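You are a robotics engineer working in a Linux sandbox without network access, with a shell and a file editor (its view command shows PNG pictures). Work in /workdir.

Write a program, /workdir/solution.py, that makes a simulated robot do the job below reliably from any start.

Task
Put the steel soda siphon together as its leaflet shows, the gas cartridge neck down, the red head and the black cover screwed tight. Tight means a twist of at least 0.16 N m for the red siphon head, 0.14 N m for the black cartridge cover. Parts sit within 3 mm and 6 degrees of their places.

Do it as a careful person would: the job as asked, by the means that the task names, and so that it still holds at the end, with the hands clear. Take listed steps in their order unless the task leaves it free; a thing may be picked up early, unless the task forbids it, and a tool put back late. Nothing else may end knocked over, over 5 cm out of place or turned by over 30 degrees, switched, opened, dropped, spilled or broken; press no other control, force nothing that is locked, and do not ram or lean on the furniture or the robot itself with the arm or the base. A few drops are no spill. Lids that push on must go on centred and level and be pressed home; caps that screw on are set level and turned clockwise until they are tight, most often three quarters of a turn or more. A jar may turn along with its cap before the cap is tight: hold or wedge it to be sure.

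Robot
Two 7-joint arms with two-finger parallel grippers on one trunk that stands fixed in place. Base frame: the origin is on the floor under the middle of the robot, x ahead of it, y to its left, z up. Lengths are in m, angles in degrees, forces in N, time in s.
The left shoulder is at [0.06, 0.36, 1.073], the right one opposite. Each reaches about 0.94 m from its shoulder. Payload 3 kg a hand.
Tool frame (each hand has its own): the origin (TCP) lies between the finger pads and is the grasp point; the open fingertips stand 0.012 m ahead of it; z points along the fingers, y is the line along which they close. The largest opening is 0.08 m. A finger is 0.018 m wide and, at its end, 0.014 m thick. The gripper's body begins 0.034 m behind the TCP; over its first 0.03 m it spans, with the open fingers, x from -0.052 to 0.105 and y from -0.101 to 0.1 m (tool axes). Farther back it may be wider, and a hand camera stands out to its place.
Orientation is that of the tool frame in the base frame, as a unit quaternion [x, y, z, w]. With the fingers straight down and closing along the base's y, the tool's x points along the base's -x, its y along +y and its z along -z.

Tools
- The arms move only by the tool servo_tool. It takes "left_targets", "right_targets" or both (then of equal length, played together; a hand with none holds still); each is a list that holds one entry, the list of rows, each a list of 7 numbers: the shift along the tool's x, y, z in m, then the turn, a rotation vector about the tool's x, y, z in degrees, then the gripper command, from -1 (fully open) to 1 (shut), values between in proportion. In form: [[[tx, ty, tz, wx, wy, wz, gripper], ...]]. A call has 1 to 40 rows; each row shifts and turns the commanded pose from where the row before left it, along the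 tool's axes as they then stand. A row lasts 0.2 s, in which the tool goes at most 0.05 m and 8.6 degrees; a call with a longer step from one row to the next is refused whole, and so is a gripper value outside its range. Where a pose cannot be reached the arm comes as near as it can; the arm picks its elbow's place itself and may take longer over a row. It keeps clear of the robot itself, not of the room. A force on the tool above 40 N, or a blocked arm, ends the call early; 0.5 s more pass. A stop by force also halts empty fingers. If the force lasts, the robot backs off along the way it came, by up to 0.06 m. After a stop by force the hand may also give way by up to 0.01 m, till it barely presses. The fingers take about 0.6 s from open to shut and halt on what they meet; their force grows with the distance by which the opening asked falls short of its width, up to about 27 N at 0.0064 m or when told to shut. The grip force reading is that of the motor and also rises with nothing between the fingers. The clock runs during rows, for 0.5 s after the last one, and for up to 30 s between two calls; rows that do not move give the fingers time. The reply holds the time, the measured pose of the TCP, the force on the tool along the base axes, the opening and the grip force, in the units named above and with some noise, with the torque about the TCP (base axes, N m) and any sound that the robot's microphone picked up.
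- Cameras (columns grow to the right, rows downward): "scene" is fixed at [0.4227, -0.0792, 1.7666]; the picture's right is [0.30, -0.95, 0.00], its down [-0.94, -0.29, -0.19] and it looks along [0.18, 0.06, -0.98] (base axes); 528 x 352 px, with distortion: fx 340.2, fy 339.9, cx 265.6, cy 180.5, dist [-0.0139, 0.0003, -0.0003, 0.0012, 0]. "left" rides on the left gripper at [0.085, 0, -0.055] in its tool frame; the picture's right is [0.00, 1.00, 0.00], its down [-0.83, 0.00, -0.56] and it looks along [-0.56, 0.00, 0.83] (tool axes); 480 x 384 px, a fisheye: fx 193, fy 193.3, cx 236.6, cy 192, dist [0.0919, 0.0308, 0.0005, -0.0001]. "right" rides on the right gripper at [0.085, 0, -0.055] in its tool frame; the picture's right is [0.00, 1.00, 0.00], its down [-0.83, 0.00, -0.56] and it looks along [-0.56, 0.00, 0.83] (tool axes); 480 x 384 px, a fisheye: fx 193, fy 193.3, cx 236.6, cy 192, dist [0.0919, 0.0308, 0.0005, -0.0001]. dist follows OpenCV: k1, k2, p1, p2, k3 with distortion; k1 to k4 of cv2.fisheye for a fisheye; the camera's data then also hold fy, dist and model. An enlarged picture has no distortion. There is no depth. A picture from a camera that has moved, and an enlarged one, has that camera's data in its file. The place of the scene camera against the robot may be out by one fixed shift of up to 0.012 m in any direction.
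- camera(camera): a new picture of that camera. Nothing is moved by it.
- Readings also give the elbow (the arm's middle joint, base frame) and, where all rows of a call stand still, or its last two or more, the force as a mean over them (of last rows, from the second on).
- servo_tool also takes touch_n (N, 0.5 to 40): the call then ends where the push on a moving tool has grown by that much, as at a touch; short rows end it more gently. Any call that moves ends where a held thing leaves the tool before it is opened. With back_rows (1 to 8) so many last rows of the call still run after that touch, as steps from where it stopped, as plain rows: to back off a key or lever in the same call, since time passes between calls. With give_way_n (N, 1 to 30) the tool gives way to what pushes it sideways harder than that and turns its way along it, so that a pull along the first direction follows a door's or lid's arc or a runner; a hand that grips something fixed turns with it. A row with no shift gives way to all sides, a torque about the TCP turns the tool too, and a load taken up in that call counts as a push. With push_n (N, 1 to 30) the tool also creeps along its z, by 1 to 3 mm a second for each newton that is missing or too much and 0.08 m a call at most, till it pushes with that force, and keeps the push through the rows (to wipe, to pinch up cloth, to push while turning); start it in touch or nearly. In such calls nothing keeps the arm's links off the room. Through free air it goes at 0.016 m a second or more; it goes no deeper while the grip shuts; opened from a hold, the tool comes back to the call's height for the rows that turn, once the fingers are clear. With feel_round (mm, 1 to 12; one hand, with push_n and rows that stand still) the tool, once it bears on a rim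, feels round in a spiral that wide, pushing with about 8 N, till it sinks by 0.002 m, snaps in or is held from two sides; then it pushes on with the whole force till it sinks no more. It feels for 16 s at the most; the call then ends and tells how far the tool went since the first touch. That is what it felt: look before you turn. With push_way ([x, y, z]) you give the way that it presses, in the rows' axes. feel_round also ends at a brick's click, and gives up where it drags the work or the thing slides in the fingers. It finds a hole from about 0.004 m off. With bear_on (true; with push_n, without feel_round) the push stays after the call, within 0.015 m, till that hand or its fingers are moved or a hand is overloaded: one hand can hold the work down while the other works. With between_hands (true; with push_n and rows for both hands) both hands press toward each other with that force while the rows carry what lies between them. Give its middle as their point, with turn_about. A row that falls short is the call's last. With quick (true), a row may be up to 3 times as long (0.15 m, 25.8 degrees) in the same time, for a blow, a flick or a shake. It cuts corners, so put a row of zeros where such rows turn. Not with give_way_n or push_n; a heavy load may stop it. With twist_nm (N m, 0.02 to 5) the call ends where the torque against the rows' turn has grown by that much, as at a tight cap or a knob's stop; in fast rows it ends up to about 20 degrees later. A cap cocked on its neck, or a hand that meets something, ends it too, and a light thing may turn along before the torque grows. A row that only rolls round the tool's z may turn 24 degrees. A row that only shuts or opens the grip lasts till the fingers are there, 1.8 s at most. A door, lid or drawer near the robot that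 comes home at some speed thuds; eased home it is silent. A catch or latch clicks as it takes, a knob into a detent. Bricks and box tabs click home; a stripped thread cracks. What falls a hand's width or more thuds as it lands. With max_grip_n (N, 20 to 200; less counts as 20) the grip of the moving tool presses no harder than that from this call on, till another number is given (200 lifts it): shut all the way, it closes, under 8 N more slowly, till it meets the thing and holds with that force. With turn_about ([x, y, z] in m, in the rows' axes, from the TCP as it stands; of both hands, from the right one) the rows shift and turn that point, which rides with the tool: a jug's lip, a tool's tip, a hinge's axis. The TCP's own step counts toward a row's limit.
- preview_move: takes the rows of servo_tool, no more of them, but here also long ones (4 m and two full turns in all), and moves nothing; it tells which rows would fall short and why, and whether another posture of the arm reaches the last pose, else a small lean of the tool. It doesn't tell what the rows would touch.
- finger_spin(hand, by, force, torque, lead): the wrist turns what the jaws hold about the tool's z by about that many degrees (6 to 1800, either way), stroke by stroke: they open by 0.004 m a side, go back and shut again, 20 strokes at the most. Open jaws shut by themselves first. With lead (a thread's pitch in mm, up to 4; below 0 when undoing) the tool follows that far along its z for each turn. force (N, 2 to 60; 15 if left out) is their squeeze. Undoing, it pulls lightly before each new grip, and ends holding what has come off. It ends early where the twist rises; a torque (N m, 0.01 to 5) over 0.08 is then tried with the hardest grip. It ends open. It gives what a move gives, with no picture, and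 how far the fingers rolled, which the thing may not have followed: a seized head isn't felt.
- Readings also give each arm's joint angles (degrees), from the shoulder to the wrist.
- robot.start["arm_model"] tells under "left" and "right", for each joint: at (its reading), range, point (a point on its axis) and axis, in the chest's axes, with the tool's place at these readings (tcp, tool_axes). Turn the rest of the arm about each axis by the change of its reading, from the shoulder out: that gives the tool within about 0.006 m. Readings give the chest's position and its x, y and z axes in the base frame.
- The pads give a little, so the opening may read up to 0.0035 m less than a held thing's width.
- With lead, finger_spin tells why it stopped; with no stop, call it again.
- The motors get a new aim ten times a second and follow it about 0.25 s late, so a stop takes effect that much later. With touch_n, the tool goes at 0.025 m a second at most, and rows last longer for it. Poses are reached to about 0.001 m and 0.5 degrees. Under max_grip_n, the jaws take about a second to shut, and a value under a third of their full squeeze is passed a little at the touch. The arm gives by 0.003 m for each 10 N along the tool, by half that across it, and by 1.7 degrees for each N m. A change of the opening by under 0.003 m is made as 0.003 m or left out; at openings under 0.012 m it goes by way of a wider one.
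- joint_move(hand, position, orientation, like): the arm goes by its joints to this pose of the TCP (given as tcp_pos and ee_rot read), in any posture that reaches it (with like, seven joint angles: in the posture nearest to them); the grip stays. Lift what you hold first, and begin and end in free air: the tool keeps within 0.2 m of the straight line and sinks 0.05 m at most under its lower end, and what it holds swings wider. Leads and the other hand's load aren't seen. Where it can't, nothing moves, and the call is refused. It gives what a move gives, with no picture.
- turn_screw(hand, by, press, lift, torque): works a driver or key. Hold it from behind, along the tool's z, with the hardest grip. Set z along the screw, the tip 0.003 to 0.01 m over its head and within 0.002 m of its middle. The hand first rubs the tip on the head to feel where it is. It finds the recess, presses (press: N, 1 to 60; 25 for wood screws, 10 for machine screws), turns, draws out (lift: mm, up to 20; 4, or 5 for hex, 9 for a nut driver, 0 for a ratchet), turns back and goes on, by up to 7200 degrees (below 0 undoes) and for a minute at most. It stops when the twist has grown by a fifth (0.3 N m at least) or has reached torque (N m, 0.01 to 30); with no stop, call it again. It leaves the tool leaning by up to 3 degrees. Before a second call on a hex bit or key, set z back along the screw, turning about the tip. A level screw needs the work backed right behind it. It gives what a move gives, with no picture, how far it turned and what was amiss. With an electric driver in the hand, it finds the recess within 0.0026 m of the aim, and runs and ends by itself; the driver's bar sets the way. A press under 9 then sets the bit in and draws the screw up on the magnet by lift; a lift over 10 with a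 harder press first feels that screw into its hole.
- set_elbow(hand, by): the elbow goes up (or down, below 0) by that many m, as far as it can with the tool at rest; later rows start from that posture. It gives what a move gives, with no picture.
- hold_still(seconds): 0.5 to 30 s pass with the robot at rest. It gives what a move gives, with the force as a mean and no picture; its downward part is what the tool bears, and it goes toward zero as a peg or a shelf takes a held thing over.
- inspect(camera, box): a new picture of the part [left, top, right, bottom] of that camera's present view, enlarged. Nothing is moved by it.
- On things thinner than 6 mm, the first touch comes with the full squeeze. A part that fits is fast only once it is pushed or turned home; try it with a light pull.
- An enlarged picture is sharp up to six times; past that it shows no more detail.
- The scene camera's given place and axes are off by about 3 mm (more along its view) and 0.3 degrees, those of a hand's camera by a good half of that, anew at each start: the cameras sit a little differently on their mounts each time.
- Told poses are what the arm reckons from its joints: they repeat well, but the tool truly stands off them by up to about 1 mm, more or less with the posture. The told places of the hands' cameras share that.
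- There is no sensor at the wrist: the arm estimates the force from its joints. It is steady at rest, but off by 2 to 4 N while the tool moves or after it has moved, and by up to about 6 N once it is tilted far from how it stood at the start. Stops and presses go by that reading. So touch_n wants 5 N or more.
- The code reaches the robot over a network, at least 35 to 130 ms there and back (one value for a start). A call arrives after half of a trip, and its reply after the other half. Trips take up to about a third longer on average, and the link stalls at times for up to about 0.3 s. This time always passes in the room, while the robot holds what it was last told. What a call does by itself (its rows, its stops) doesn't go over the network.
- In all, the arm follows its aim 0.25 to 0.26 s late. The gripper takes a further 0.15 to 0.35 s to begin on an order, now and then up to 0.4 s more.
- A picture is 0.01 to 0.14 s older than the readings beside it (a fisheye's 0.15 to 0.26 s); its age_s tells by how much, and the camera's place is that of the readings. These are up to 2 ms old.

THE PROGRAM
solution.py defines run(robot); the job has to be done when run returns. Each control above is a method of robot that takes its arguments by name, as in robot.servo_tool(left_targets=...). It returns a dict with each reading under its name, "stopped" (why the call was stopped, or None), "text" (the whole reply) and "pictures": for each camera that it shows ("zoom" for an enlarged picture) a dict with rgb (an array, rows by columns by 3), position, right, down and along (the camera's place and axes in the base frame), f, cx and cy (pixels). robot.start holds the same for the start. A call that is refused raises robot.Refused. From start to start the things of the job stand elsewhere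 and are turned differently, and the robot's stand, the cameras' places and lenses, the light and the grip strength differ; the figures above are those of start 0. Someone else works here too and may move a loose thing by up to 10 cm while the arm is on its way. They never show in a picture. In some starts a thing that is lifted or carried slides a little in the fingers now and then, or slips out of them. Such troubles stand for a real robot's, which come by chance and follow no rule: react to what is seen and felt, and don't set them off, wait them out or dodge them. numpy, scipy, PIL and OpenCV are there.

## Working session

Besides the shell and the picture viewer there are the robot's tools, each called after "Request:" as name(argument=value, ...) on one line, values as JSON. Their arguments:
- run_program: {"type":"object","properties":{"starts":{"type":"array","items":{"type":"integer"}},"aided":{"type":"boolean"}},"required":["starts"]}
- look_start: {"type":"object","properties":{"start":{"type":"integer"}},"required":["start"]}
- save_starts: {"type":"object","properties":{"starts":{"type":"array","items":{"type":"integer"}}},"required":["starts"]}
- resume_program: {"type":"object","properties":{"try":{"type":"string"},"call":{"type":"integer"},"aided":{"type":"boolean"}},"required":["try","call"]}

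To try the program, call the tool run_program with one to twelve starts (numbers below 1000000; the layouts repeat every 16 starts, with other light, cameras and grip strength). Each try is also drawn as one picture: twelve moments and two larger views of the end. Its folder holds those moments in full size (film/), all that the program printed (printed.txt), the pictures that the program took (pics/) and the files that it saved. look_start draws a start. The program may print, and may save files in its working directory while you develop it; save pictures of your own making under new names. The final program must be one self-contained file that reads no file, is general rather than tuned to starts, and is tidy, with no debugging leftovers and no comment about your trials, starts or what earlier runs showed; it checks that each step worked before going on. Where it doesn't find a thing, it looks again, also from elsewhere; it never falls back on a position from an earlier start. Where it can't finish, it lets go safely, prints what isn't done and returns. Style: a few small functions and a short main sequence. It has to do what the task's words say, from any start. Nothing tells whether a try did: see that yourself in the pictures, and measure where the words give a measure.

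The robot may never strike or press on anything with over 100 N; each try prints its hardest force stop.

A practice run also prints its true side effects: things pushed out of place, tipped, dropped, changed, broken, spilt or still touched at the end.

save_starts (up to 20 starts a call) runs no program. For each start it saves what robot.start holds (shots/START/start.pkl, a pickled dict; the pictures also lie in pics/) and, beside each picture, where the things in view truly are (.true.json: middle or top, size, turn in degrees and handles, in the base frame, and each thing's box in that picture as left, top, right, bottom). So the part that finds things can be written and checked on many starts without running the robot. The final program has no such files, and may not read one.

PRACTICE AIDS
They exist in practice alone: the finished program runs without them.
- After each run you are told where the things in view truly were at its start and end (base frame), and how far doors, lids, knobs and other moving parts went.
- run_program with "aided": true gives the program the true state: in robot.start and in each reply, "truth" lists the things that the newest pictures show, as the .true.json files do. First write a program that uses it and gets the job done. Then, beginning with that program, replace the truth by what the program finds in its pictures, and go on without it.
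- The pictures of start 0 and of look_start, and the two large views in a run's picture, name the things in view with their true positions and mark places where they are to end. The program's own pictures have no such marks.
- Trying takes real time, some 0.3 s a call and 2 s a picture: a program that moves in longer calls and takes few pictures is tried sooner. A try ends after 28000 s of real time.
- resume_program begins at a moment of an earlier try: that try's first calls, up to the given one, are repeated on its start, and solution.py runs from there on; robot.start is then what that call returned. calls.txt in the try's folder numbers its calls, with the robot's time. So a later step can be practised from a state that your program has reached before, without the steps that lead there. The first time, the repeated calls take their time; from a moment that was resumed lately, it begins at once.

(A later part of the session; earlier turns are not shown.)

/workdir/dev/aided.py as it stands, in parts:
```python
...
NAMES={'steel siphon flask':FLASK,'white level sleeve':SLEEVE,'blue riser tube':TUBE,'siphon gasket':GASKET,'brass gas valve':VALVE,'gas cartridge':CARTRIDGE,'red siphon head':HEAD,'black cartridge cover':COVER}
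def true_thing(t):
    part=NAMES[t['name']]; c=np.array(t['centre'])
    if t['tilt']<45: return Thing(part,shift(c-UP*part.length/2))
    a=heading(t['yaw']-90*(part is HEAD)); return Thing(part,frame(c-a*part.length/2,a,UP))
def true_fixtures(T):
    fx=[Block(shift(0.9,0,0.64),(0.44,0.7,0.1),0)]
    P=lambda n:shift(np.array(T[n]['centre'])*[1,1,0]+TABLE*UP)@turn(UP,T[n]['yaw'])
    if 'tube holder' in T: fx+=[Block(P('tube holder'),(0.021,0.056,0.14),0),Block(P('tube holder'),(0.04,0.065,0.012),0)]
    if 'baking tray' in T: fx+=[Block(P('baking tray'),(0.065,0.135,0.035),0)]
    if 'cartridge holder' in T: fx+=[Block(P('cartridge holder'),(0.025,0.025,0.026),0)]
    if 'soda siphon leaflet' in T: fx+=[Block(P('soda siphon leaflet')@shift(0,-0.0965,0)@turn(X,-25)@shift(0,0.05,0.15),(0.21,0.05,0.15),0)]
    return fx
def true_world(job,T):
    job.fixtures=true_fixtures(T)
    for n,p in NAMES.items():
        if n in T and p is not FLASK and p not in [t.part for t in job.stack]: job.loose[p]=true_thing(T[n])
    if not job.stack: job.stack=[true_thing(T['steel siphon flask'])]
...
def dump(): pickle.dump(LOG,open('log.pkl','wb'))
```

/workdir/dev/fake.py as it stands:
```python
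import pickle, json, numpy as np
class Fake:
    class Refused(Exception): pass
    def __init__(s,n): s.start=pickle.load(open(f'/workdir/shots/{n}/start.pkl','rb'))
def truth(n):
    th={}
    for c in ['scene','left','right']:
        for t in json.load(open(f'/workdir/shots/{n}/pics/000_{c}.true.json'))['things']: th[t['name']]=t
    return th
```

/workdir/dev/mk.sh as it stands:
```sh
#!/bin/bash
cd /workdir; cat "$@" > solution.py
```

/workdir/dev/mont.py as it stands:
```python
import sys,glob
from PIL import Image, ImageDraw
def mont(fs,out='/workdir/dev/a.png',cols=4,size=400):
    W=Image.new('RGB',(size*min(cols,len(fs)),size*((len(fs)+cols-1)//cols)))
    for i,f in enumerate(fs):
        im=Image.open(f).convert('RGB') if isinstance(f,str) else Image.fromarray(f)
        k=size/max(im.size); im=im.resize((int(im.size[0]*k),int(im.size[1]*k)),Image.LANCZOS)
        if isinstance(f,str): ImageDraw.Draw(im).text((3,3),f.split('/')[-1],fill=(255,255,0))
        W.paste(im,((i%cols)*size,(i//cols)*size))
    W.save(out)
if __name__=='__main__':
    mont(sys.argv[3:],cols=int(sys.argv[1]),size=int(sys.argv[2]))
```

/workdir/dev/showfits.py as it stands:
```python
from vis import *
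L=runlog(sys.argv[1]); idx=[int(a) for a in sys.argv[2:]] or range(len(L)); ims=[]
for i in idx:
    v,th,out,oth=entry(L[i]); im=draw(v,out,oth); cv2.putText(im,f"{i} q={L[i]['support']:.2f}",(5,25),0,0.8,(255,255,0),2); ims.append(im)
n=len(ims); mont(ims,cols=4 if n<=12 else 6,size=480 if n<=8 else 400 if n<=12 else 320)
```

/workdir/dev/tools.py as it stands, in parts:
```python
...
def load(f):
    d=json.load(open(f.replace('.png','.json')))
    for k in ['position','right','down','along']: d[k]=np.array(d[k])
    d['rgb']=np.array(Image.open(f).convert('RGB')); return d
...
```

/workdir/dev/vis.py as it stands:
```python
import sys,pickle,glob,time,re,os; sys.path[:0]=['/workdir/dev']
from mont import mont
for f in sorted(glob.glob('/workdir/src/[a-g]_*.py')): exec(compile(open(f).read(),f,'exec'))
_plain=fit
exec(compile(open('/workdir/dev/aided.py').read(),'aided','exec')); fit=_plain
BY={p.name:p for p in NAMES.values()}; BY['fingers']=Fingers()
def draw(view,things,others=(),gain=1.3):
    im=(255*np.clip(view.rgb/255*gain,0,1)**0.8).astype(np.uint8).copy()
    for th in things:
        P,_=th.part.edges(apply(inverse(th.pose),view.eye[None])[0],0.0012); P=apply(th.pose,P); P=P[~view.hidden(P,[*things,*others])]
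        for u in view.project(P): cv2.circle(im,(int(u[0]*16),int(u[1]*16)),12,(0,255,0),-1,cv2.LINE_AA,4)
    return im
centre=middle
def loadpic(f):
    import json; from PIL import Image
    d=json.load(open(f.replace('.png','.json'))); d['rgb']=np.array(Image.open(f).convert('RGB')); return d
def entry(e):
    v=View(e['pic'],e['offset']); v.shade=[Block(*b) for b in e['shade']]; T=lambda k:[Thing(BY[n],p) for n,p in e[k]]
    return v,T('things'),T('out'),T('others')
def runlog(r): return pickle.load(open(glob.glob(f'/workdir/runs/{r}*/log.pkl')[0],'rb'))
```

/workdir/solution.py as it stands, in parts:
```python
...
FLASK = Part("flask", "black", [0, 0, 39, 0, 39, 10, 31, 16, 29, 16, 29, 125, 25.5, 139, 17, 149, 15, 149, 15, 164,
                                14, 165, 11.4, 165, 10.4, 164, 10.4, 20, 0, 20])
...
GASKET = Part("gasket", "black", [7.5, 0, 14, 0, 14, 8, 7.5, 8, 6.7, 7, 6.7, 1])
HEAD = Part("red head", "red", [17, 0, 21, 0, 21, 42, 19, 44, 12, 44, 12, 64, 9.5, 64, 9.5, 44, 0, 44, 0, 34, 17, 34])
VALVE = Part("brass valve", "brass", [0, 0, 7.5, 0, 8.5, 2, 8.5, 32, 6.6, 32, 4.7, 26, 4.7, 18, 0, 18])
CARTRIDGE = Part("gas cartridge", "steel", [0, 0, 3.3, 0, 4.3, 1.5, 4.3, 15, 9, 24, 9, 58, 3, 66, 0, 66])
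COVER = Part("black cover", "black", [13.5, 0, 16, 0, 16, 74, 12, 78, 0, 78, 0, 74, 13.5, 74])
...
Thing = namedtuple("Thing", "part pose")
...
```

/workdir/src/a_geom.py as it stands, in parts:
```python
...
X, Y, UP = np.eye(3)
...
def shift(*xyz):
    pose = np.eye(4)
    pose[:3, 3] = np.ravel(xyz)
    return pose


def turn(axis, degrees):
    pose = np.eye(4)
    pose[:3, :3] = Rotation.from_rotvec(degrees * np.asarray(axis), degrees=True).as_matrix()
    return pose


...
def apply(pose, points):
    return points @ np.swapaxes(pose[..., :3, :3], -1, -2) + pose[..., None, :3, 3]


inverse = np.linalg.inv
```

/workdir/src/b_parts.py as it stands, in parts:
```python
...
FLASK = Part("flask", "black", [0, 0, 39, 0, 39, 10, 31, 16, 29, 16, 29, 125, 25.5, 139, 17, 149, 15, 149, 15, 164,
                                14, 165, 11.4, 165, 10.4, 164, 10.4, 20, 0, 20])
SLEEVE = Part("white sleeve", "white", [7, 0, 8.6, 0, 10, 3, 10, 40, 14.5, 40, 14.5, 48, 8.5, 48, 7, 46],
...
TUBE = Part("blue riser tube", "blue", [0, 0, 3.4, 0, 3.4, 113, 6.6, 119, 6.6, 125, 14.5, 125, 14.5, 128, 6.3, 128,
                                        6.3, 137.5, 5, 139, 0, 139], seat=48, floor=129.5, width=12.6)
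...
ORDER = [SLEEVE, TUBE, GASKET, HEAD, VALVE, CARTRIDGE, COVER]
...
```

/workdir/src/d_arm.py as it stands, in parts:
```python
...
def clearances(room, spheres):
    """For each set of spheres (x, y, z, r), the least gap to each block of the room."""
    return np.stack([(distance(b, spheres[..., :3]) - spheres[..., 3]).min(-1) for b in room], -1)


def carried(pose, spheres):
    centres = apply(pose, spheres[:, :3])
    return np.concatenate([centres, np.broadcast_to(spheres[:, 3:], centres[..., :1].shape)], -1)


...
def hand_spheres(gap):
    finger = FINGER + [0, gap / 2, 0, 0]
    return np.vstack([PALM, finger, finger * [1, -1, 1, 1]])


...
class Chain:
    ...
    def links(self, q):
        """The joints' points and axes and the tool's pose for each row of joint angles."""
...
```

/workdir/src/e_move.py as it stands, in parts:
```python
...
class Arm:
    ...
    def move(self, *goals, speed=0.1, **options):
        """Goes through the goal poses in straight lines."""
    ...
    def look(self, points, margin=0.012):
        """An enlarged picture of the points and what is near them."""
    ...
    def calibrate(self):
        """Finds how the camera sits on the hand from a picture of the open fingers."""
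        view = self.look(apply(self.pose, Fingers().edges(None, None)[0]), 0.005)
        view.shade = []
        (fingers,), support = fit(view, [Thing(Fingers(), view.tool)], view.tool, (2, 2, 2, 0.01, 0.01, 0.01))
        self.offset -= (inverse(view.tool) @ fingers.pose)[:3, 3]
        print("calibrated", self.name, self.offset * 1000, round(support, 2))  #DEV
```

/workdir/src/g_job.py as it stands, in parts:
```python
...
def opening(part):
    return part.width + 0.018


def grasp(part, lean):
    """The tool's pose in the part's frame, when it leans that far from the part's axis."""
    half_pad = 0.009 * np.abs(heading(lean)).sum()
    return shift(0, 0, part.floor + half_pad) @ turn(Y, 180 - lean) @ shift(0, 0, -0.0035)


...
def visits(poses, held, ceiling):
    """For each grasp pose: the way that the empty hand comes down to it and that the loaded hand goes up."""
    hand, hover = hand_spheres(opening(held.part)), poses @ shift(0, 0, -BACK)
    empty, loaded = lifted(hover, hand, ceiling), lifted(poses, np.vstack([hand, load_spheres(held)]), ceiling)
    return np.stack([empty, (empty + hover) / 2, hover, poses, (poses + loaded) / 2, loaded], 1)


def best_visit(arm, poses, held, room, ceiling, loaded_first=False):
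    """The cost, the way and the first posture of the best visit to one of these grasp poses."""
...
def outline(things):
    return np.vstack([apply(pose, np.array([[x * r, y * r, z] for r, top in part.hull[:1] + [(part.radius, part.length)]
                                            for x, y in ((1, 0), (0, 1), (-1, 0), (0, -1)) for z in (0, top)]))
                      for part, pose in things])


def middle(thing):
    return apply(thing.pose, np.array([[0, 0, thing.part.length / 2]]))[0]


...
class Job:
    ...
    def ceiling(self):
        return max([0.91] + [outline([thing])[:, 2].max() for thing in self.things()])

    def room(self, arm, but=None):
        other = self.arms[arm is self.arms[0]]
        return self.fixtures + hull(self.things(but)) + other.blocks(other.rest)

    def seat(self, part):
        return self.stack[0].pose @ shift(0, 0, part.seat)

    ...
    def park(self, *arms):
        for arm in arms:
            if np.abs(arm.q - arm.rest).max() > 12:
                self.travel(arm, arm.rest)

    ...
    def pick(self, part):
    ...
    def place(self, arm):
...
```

```bash
cd /workdir/dev; cat > t5.py <<'E'
from vis import *
from fake import Fake,truth
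def dbg(n,part):
    job=Job(Fake(n)); T=truth(n); true_world(job,T)
    for p in ORDER[:ORDER.index(part)]: job.loose.pop(p,0); job.stack.append(Thing(p,job.seat(p)))
    th=job.loose[part]; print(n,part.name,middle(th),th.pose[:3,2],'flask',job.stack[0].pose[:3,3],{k:(T[k]['centre'],T[k]['yaw']) for k in ('tube holder','soda siphon leaflet','cartridge holder') if k in T})
    for arm in job.arms:
        a=[];b=[];c=[]
        for lean in range(-105,106,15):
            held=Thing(part,inverse(grasp(part,lean))); room=job.room(arm,part)
            a.append(best_visit(arm,th.pose@SPINS@inverse(held.pose),held,room,job.ceiling())[0]); b.append(best_visit(arm,job.seat(part)@SPINS@inverse(held.pose),held,room,job.ceiling(),True)[0])
            w=visits(th.pose@SPINS@inverse(held.pose),held,job.ceiling()); c.append((clearances(room,carried(w,hand_spheres(opening(part)))).min((1,2))>0).sum())
        print(' ',arm.name,'pick',np.round(a,1),'free',np.array(c),'\n       place',np.round(b,1))
dbg(0,COVER); dbg(1,CARTRIDGE); dbg(2,GASKET); dbg(3,VALVE); dbg(13,HEAD)
E
python3 t5.py
```

```text
0 black cover [ 0.54 -0.06  0.76] [-0.03 -1.    0.  ] flask [ 0.62 -0.07  0.74] {'tube holder': ([0.764, 0.047, 0.81], -88.0)}
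  left pick [inf inf inf inf inf inf inf inf inf inf inf inf inf inf inf] free [0 0 0 0 0 0 0 0 0 0 0 0 0 0 0] 
       place [2.6 1.2 0.8 0.6 0.5 0.4 0.3 0.3 0.3 0.4 0.5 0.7 1.  inf inf]
  right pick [inf inf inf inf inf inf inf inf inf inf inf inf inf inf inf] free [0 0 0 0 0 0 0 0 0 0 0 0 0 0 0] 
       place [2.6 1.2 0.8 0.6 0.5 0.4 0.3 0.3 0.3 0.4 0.5 0.7 1.  inf inf]
1 gas cartridge [0.89 0.18 0.77] [0. 0. 1.] flask [0.74 0.05 0.74] {'tube holder': ([0.786, 0.161, 0.81], -95.0), 'cartridge holder': ([0.755, -0.065, 0.753], -90.0)}
  left pick [inf inf inf inf inf inf inf inf inf inf inf inf inf inf inf] free [ 0  0  9 11 10  5  2  3  8 10  8  0  0  0  0] 
       place [inf 1.2 0.7 0.5 0.3 0.2 0.2 0.2 0.1 0.2 0.3 0.5 1.  inf inf]
  right pick [inf inf inf inf inf inf inf inf inf inf inf inf inf inf inf] free [ 0  0  9 11 10  5  2  3  8 10  8  0  0  0  0] 
       place [inf 1.2 0.7 0.5 0.4 0.3 0.3 inf 0.2 0.2 0.3 0.5 0.9 inf inf]
2 gasket [0.8  0.07 0.74] [0. 0. 1.] flask [0.71 0.04 0.74] {'tube holder': ([0.774, 0.187, 0.81], -105.0), 'cartridge holder': ([0.705, -0.065, 0.753], -90.0)}
  left pick [inf inf inf inf inf inf inf inf inf inf inf inf inf inf inf] free [0 0 0 0 0 0 0 1 1 0 0 0 0 0 0] 
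       place [3.3 2.1 1.6 1.4 1.3 1.2 1.1 1.2 1.1 1.2 1.4 1.6 1.8 2.8 inf]
  right pick [inf inf inf inf inf inf inf inf inf inf inf inf inf inf inf] free [0 0 0 0 0 0 0 1 1 0 0 0 0 0 0] 
       place [3.4 2.2 1.7 1.4 1.3 1.2 1.2 1.3 1.1 1.2 1.3 1.5 1.7 2.2 inf]
3 brass valve [0.81 0.07 0.76] [0. 0. 1.] flask [0.68 0.1  0.74] {'tube holder': ([0.761, 0.208, 0.81], -89.0), 'cartridge holder': ([0.655, -0.015, 0.753], -90.0)}
  left pick [inf inf inf inf inf inf inf inf inf inf inf inf inf inf inf] free [ 0  0  0  5  4  4 10 12  8  4  0  0  0  0  0] 
       place [inf inf 1.7 1.1 0.9 0.8 0.7 0.8 0.8 0.8 0.9 1.1 1.5 inf inf]
  right pick [inf inf inf inf inf inf inf inf inf inf inf inf inf inf inf] free [ 0  0  0  5  4  4 10 12  8  4  0  0  0  0  0] 
       place [inf inf 1.7 1.1 0.9 0.8 0.8 1.  0.8 0.8 0.9 1.1 1.5 inf inf]
13 red head [ 0.83 -0.01  0.76] [-0.95  0.31  0.  ] flask [ 0.72 -0.04  0.74] {'tube holder': ([0.79, 0.109, 0.81], -95.0), 'cartridge holder': ([0.705, -0.165, 0.753], -90.0)}
  left pick [inf inf inf inf inf inf inf inf inf inf inf inf inf inf inf] free [0 0 0 0 0 0 0 0 0 0 0 0 0 0 0] 
       place [3.  1.7 1.2 1.  0.9 0.8 0.8 1.  0.7 0.8 0.9 1.1 1.3 1.9 inf]
  right pick [inf inf inf inf inf inf inf inf inf inf inf inf inf inf inf] free [0 0 0 0 0 0 0 0 0 0 0 0 0 0 0] 
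       place [3.  1.6 1.2 1.  0.8 0.8 0.7 0.7 0.7 0.8 0.9 1.  1.3 1.8 inf]
```

```bash
cd /workdir/dev; cat > t6.py <<'E'
from vis import *
from fake import Fake,truth
job=Job(Fake(0)); c=job.arms[0].chain; print(c.low,c.high,c.points*1000)
q=np.random.default_rng(0).uniform(c.low+5,c.high-5,(200000,7)); p,a,t=c.links(q); W=t[:,:3,3]-0.21*t[:,:3,2]
print('max flange reach',np.linalg.norm(W-c.points[1],axis=1).max(), np.linalg.norm(p[:,5]-c.points[1],axis=1).max())
import matplotlib
E
python3 t6.py 2>&1 | head -12
cat > t7.py <<'E'
from vis import *
from fake import Fake,truth
ims=[]
for n in range(16):
    T=truth(n)
    f=glob.glob(f'/workdir/runs/010_start{n+16}/data.pkl')
    if f: T.update(pickle.load(open(f[0],'rb'))['truth'])
    im=np.full((480,480,3),255,np.uint8); U=lambda p:(int(240-(p[1]-0.03)*700),int(480-(p[0]-0.42)*700))
    for k,t in T.items():
        if k in NAMES:
            th=true_thing(t); col={'red':(220,0,0),'blue':(0,0,255),'brass':(200,160,0),'steel':(130,130,130),'white':(200,200,200),'black':(0,0,0)}[th.part.colour]
            if t['tilt']<45: cv2.circle(im,U(t['centre']),int(th.part.radius*700),col,-1 if th.part is not FLASK else 3)
            else:
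                a,b=th.pose[:3,3],th.pose[:3,3]+th.pose[:3,2]*th.part.length; cv2.arrowedLine(im,U(a),U(b),col,6,tipLength=0.35)
        elif k in('tube holder','cartridge holder','baking tray','soda siphon leaflet'):
            P=np.array(t['centre'])+apply(turn(UP,t['yaw']),np.array([[1,1,0],[1,-1,0],[-1,-1,0],[-1,1,0]])*np.array(t['size'])/2*([.5,.85,1] if k=='tube holder' else 1))
            if k=='baking tray': P=np.array(t['centre'])+np.array([[1,1,0],[1,-1,0],[-1,-1,0],[-1,1,0]])*[.135,.0625,0]
            cv2.polylines(im,[np.array([U(p) for p in P])],True,(150,90,30),2)
    for sy in (.36,-.36): cv2.circle(im,U((0.06,sy)),int(0.78*700),(0,180,0),1)
    cv2.putText(im,str(n),(10,470),0,1,(0,0,0),2); cv2.rectangle(im,(0,0),(479,479),(0,0,0)); ims.append(im)
mont(ims,cols=4,size=420)
E
python3 t7.py
```

```text
[-164.  -99. -164.    6. -164.  -33. -209.] [164.  99. 164. 174. 164. 179. 119.] [[  60.   360.  1073. ]
 [  60.   360.  1073. ]
 [  77.9  356.9 1388.5]
 [ 157.2  334.8 1383.8]
 [ 502.5  238.  1223.5]
 [ 502.5  238.  1223.5]
 [ 587.3  214.1 1116.6]]
max flange reach 0.8074355006082139 0.7194331964082636
Traceback (most recent call last):
  File "/workdir/dev/t6.py", line 6, in <module>
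    import matplotlib
ModuleNotFoundError: No module named 'matplotlib'
```

View /workdir/dev/a.png

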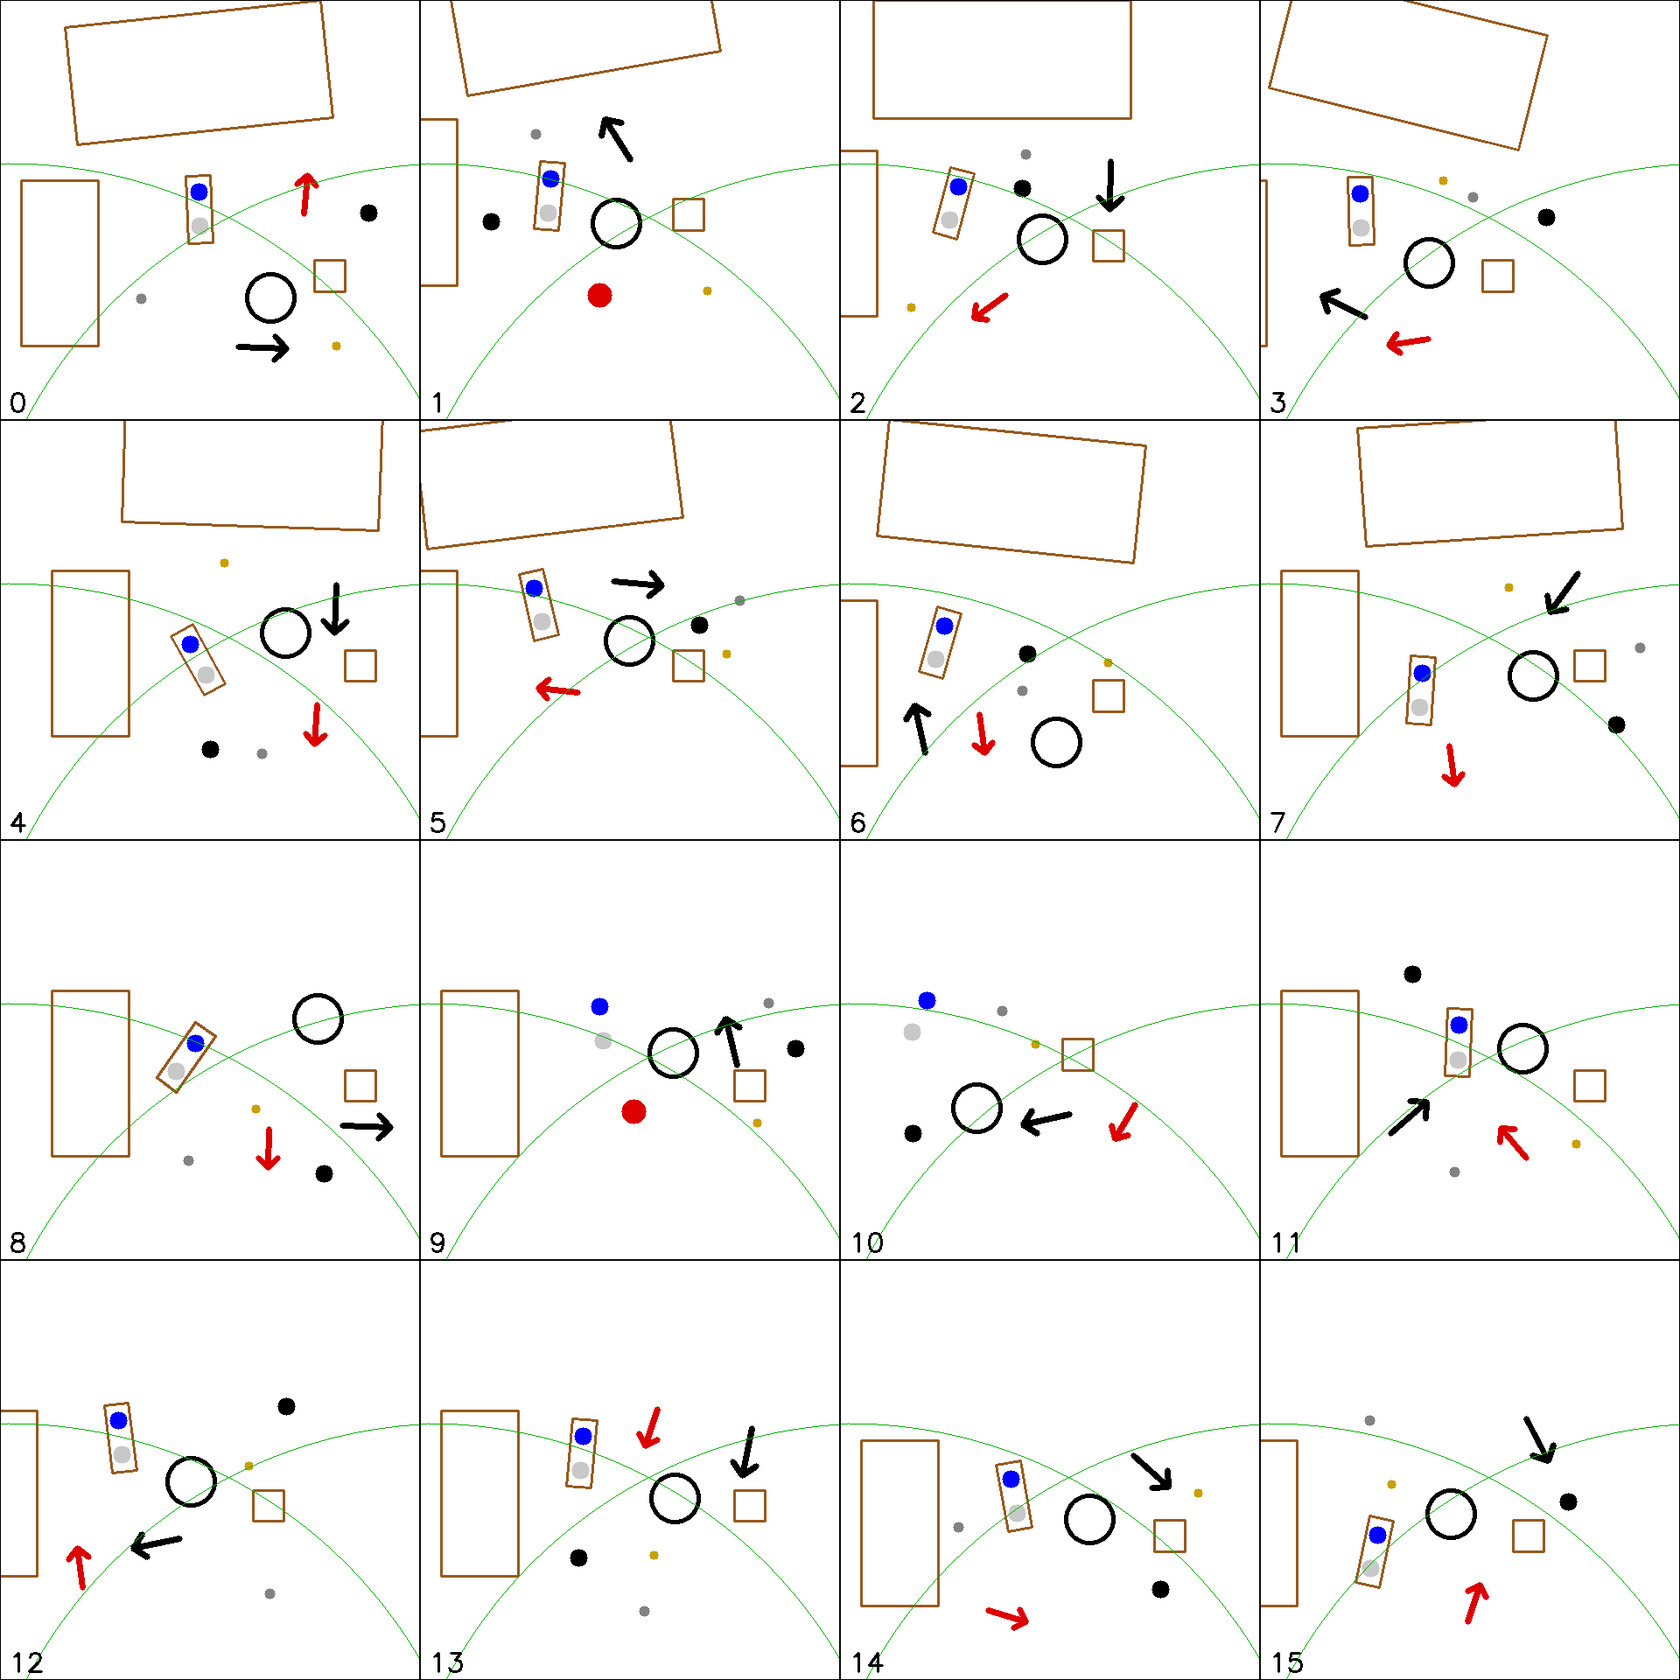

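```bash
cd /workdir; cat > dev/m1.py <<'E'
def gather(robot,T):
    for c in ('scene','left','right'): T.update({t['name']:t for t in robot.camera(camera=c)['truth']})
    return T
def run(robot):
    job=Job(robot); T={t['name']:t for t in robot.start['truth']}; true_world(job,T)
    try:
        for a in job.arms: a.calibrate()
        job.park(*job.arms)
        true_world(job,gather(robot,T))
        for part in ORDER[:4]:
            job.place(job.pick(part))
    finally: dump()
E
dev/mk.sh src/[a-g]_*.py dev/aided.py dev/m1.py
```

```text
(no output)
```

Request:
run_program(starts=[14], aided=true)

```text
start 14: the program crashed; ended at 39 s after 31 calls; force stops 0; side effects: ss sleeve is still touched; picture: runs/013_start14/film.png
truly, at the start (base frame, m): steel siphon flask middle [0.682, -0.035, 0.822], turned -97.0 degrees; white level sleeve middle [0.692, 0.083, 0.864], turned -80.0 degrees; blue riser tube middle [0.748, 0.093, 0.824], turned -80.0 degrees; siphon gasket middle [0.568, -0.15, 0.744], turned -159.0 degrees; brass gas valve middle [0.725, -0.212, 0.756], turned 66.0 degrees; gas cartridge middle [0.67, 0.179, 0.773], turned 8.0 degrees; red siphon head middle [0.524, 0.1, 0.76], turned -17.0 degrees; black cartridge cover middle [0.761, -0.135, 0.756], turned -132.0 degrees; cartridge holder middle [0.655, -0.165, 0.753], turned -90.0 degrees; tube holder middle [0.72, 0.088, 0.81], turned -80.0 degrees; empanada middle [0.597, 0.275, 0.759], turned -86.0 degrees; empanada middle [0.68, 0.275, 0.759], turned -93.0 degrees; baking tray middle [0.675, 0.275, 0.745], turned -90.0 degrees; empanada middle [0.763, 0.275, 0.759], turned -88.0 degrees; empanada box inner wall middle [0.675, 0.393, 0.741], turned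 to 0.0 degrees (shut 90.0, open 0.0); empanada box wall top middle [0.675, 0.418, 0.741], turned to -0.0 degrees (shut 90.0, open 0.0)
truly, at the end (base frame, m): steel siphon flask middle [0.682, -0.035, 0.822], turned -97.0 degrees; white level sleeve middle [0.682, -0.032, 0.939], turned 10.0 degrees; blue riser tube middle [0.748, 0.093, 0.824], turned -80.0 degrees; siphon gasket middle [0.568, -0.15, 0.744], turned -159.0 degrees; brass gas valve middle [0.725, -0.212, 0.756], turned 66.0 degrees; gas cartridge middle [0.67, 0.179, 0.773], turned 8.0 degrees; red siphon head middle [0.524, 0.1, 0.76], turned -17.0 degrees; black cartridge cover middle [0.761, -0.135, 0.756], turned -132.0 degrees; tube holder middle [0.72, 0.088, 0.81], turned -80.0 degrees; cartridge holder middle [0.655, -0.165, 0.753], turned -90.0 degrees; soda siphon leaflet middle [0.941, 0.026, 0.873], turned -90.0 degrees; empanada middle [0.68, 0.275, 0.759], turned -93.0 degrees; baking tray middle [0.675, 0.275, 0.745], turned -90.0 degrees; empanada middle [0.763, 0.275, 0.759], turned -88.0 degrees; empanada middle [0.597, 0.275, 0.759], turned -86.0 degrees
truly, parts that move: empanada box inner wall turns from 90 (shut) to 0 (open) degrees: 0 at the start, 0 to 0 on the way, 0 at the end; empanada box wall top turns from 90 (shut) to 0 (open) degrees: -0 at the start, -0 to -0 on the way, -0 at the end; empanada box left front ear turns from 90 (shut) to 0 (open) degrees: -0 at the start, -0 to -0 on the way, -0 at the end; empanada box left side turns from 90 (shut) to 0 (open) degrees: 0 at the start, 0 to 0 on the way, 0 at the end; empanada box front wall turns from 90 (shut) to 0 (open) degrees: -0 at the start, -0 to -0 on the way, -0 at the end
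    fit#0 fingers x1 q=0.73 [ 1.6 -0.1 -3. ] [-0. -0.  0.]
calibrated left [-1.59  0.15  3.  ] 0.73
    fit#1 fingers x1 q=0.69 [ 0.5 -0.6  2.2] [0. 0. 0.]
calibrated right [-0.46  0.62 -2.16] 0.69
plan white sleeve left lean 15 cost 1.52
    fit#2 white sleeve x1 q=0.53 [ 1.9 -0.2  1.7] [-0.2  0.5  0. ]
  at grasp [ 0.05 -0.34  1.  ] None
  gap 0.0282 30.8
    fit#3 white sleeve x1 q=0.64 [-0.3  0.   0.6] [-0.3  0.3  0.1]
    fit#4 flask x1 q=0.37 [-0.7  3.5 -1.2] [-0. -0.  0.]
    fit#5 white sleeve x1 q=0.66 [ 0.2 -0.1 -0.2] [ 0.4  0.2 -0.1]
    fit#6 flask x1 q=0.28 [ 0.2 -3.7  0.4] [ 0.  0. -0.]
Traceback (most recent call last):
  File "solution.py", line 708, in run
    job.place(job.pick(part))
    ~~~~~~~~~^^^^^^^^^^^^^^^^
  File "solution.py", line 654, in place
    view = self.see_stack(arm, 0.01, 1.5)
  File "solution.py", line 633, in see_stack
    raise Trouble("the siphon is not where it was")
<run_path>.Trouble: the siphon is not where it was
```

```bash
cd /workdir/dev; python3 showfits.py 013
```

```text
(no output)
```

View /workdir/dev/a.png

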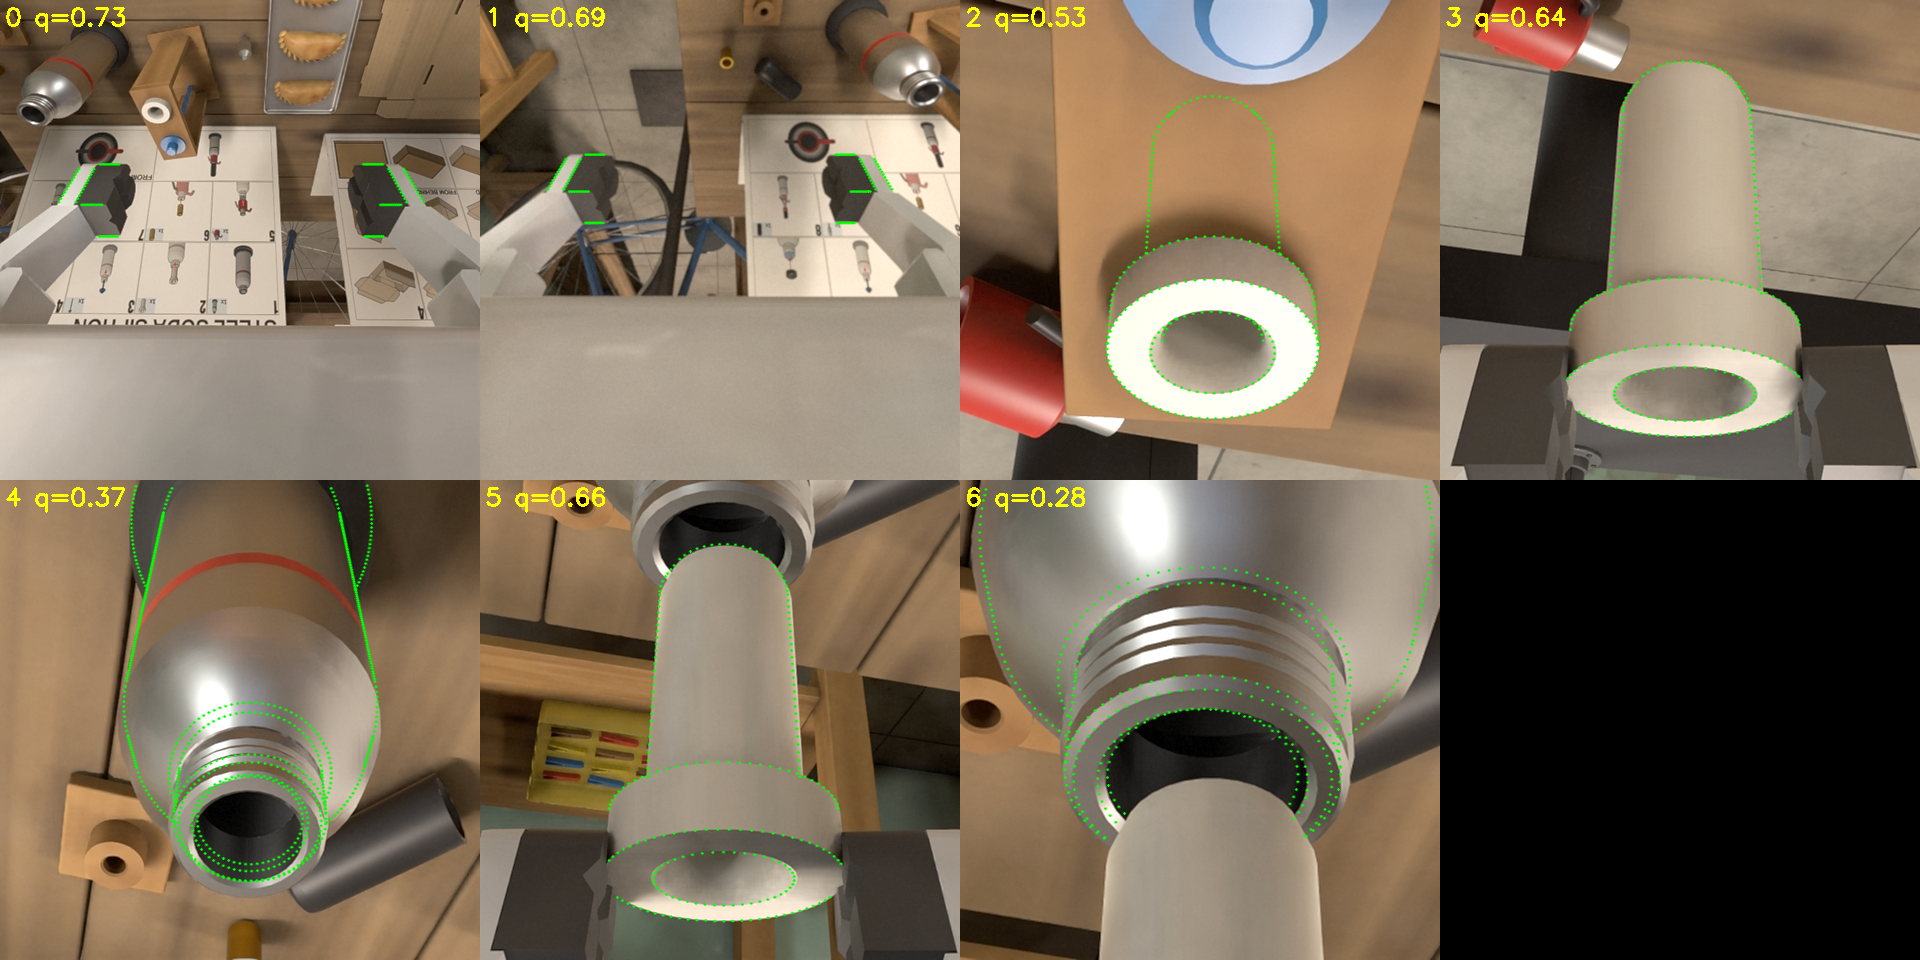

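```bash
cd /workdir; sed -i 's/10.4, 20, 0, 20\])/10.4, 20, 0, 20], floor=150, width=32)/' src/b_parts.py; cat > dev/m2.py <<'E'
def gather(robot,T):
    for c in ('scene','left','right'): T.update({t['name']:t for t in robot.camera(camera=c)['truth']})
    return T
def run(robot):
    job=Job(robot); T={t['name']:t for t in robot.start['truth']}; true_world(job,T); out=[]
    for a in job.arms: a.calibrate()
    job.park(*job.arms)
    true_world(job,gather(robot,T))
    for arm in job.arms:
      for th in [job.stack[0]]+[job.loose[p] for p in ORDER[1:]]:
        part=th.part
        if part is not FLASK and (middle(th)[1]>0)!=(arm.name=='left'): continue
        for lean in ((-45,-25,0,30) if part not in (HEAD,COVER) else (-45,45,90,-90,-130,130)):
            held=Thing(part,inverse(grasp(part,lean))); room=job.room(arm)
            back=shift(0,0,-0.04) 
            c,way,q=best_visit(arm,th.pose@SPINS@inverse(held.pose)@back,held,room,job.ceiling())
            if c==np.inf: continue
            job.use(arm,q); arm.move(way[3])
            if part is FLASK: vs=[arm.look(apply(th.pose,np.array([[0,0,.155]])),0.025),arm.look(outline([th]),0.005)]
            elif part is TUBE: vs=[arm.look(apply(th.pose,np.array([[0,0,.13]])),0.02)]
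            else: vs=[arm.look(outline([th]),0.004)]
            for v in vs: out.append(dict(pic=v.lens,offset=arm.offset,shade=[tuple(b) for b in v.shade],things=[(part.name,th.pose)],out=[(part.name,th.pose)],others=[],support=lean))
    pickle.dump(out,open('log.pkl','wb'))
E
dev/mk.sh src/[a-g]_*.py dev/aided.py dev/m2.py
```

```text
(no output)
```

Request:
run_program(starts=[14], aided=true)

```text
start 14: the program ran to its end; ended at 290 s after 212 calls; force stops 0; side effects: none; picture: runs/014_start14/film.png
truly, at the start (base frame, m): steel siphon flask middle [0.682, -0.035, 0.822], turned -97.0 degrees; white level sleeve middle [0.692, 0.083, 0.864], turned -80.0 degrees; blue riser tube middle [0.748, 0.093, 0.824], turned -80.0 degrees; siphon gasket middle [0.568, -0.15, 0.744], turned -159.0 degrees; brass gas valve middle [0.725, -0.212, 0.756], turned 66.0 degrees; gas cartridge middle [0.67, 0.179, 0.773], turned 8.0 degrees; red siphon head middle [0.524, 0.1, 0.76], turned -17.0 degrees; black cartridge cover middle [0.761, -0.135, 0.756], turned -132.0 degrees; cartridge holder middle [0.655, -0.165, 0.753], turned -90.0 degrees; tube holder middle [0.72, 0.088, 0.81], turned -80.0 degrees; empanada middle [0.597, 0.275, 0.759], turned -86.0 degrees; empanada middle [0.68, 0.275, 0.759], turned -93.0 degrees; baking tray middle [0.675, 0.275, 0.745], turned -90.0 degrees; empanada middle [0.763, 0.275, 0.759], turned -88.0 degrees; empanada box inner wall middle [0.675, 0.393, 0.741], turned to 0.0 degrees (shut 90.0, open 0.0); empanada box wall top middle [0.675, 0.418, 0.741], turned to -0.0 degrees (shut 90.0, open 0.0)
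truly, at the end (base frame, m): steel siphon flask middle [0.682, -0.035, 0.822], turned -97.0 degrees; white level sleeve middle [0.692, 0.083, 0.864], turned -80.0 degrees; blue riser tube middle [0.748, 0.093, 0.824], turned -80.0 degrees; siphon gasket middle [0.568, -0.15, 0.744], turned -159.0 degrees; brass gas valve middle [0.639, -0.227, 0.756], turned 61.0 degrees; gas cartridge middle [0.67, 0.179, 0.773], turned 8.0 degrees; red siphon head middle [0.524, 0.1, 0.76], turned -17.0 degrees; black cartridge cover middle [0.761, -0.135, 0.756], turned -132.0 degrees; cartridge holder middle [0.655, -0.165, 0.753], turned -90.0 degrees; tube holder middle [0.72, 0.088, 0.81], turned -80.0 degrees; soda siphon leaflet middle [0.941, 0.026, 0.873], turned -90.0 degrees; empanada box left front ear middle [0.546, 0.442, 0.741], turned to -0.0 degrees (shut 90.0, open 0.0); empanada box left side middle [0.546, 0.543, 0.741], turned to 0.0 degrees (shut 90.0, open 0.0); empanada middle [0.763, 0.275, 0.759], turned -88.0 degrees; empanada middle [0.68, 0.275, 0.759], turned -93.0 degrees; baking tray middle [0.675, 0.275, 0.745], turned -90.0 degrees
truly, parts that move: empanada box inner wall turns from 90 (shut) to 0 (open) degrees: 0 at the start, 0 to 0 on the way, 0 at the end; empanada box wall top turns from 90 (shut) to 0 (open) degrees: -0 at the start, -0 to -0 on the way, -0 at the end; empanada box left front ear turns from 90 (shut) to 0 (open) degrees: -0 at the start, -0 to -0 on the way, -0 at the end; empanada box left side turns from 90 (shut) to 0 (open) degrees: 0 at the start, 0 to 0 on the way, 0 at the end; empanada box front wall turns from 90 (shut) to 0 (open) degrees: -0 at the start, -0 to -0 on the way, -0 at the end
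    fit#0 fingers x1 q=0.74 [ 1.6 -0.2 -3. ] [-0.  0.  0.]
calibrated left [-1.6   0.15  3.03] 0.74
    fit#1 fingers x1 q=0.70 [ 0.5 -0.6  2.2] [0. 0. 0.]
calibrated right [-0.45  0.62 -2.17] 0.7
```

```bash
cd /workdir/dev; python3 showfits.py 014
```

```text
(no output)
```

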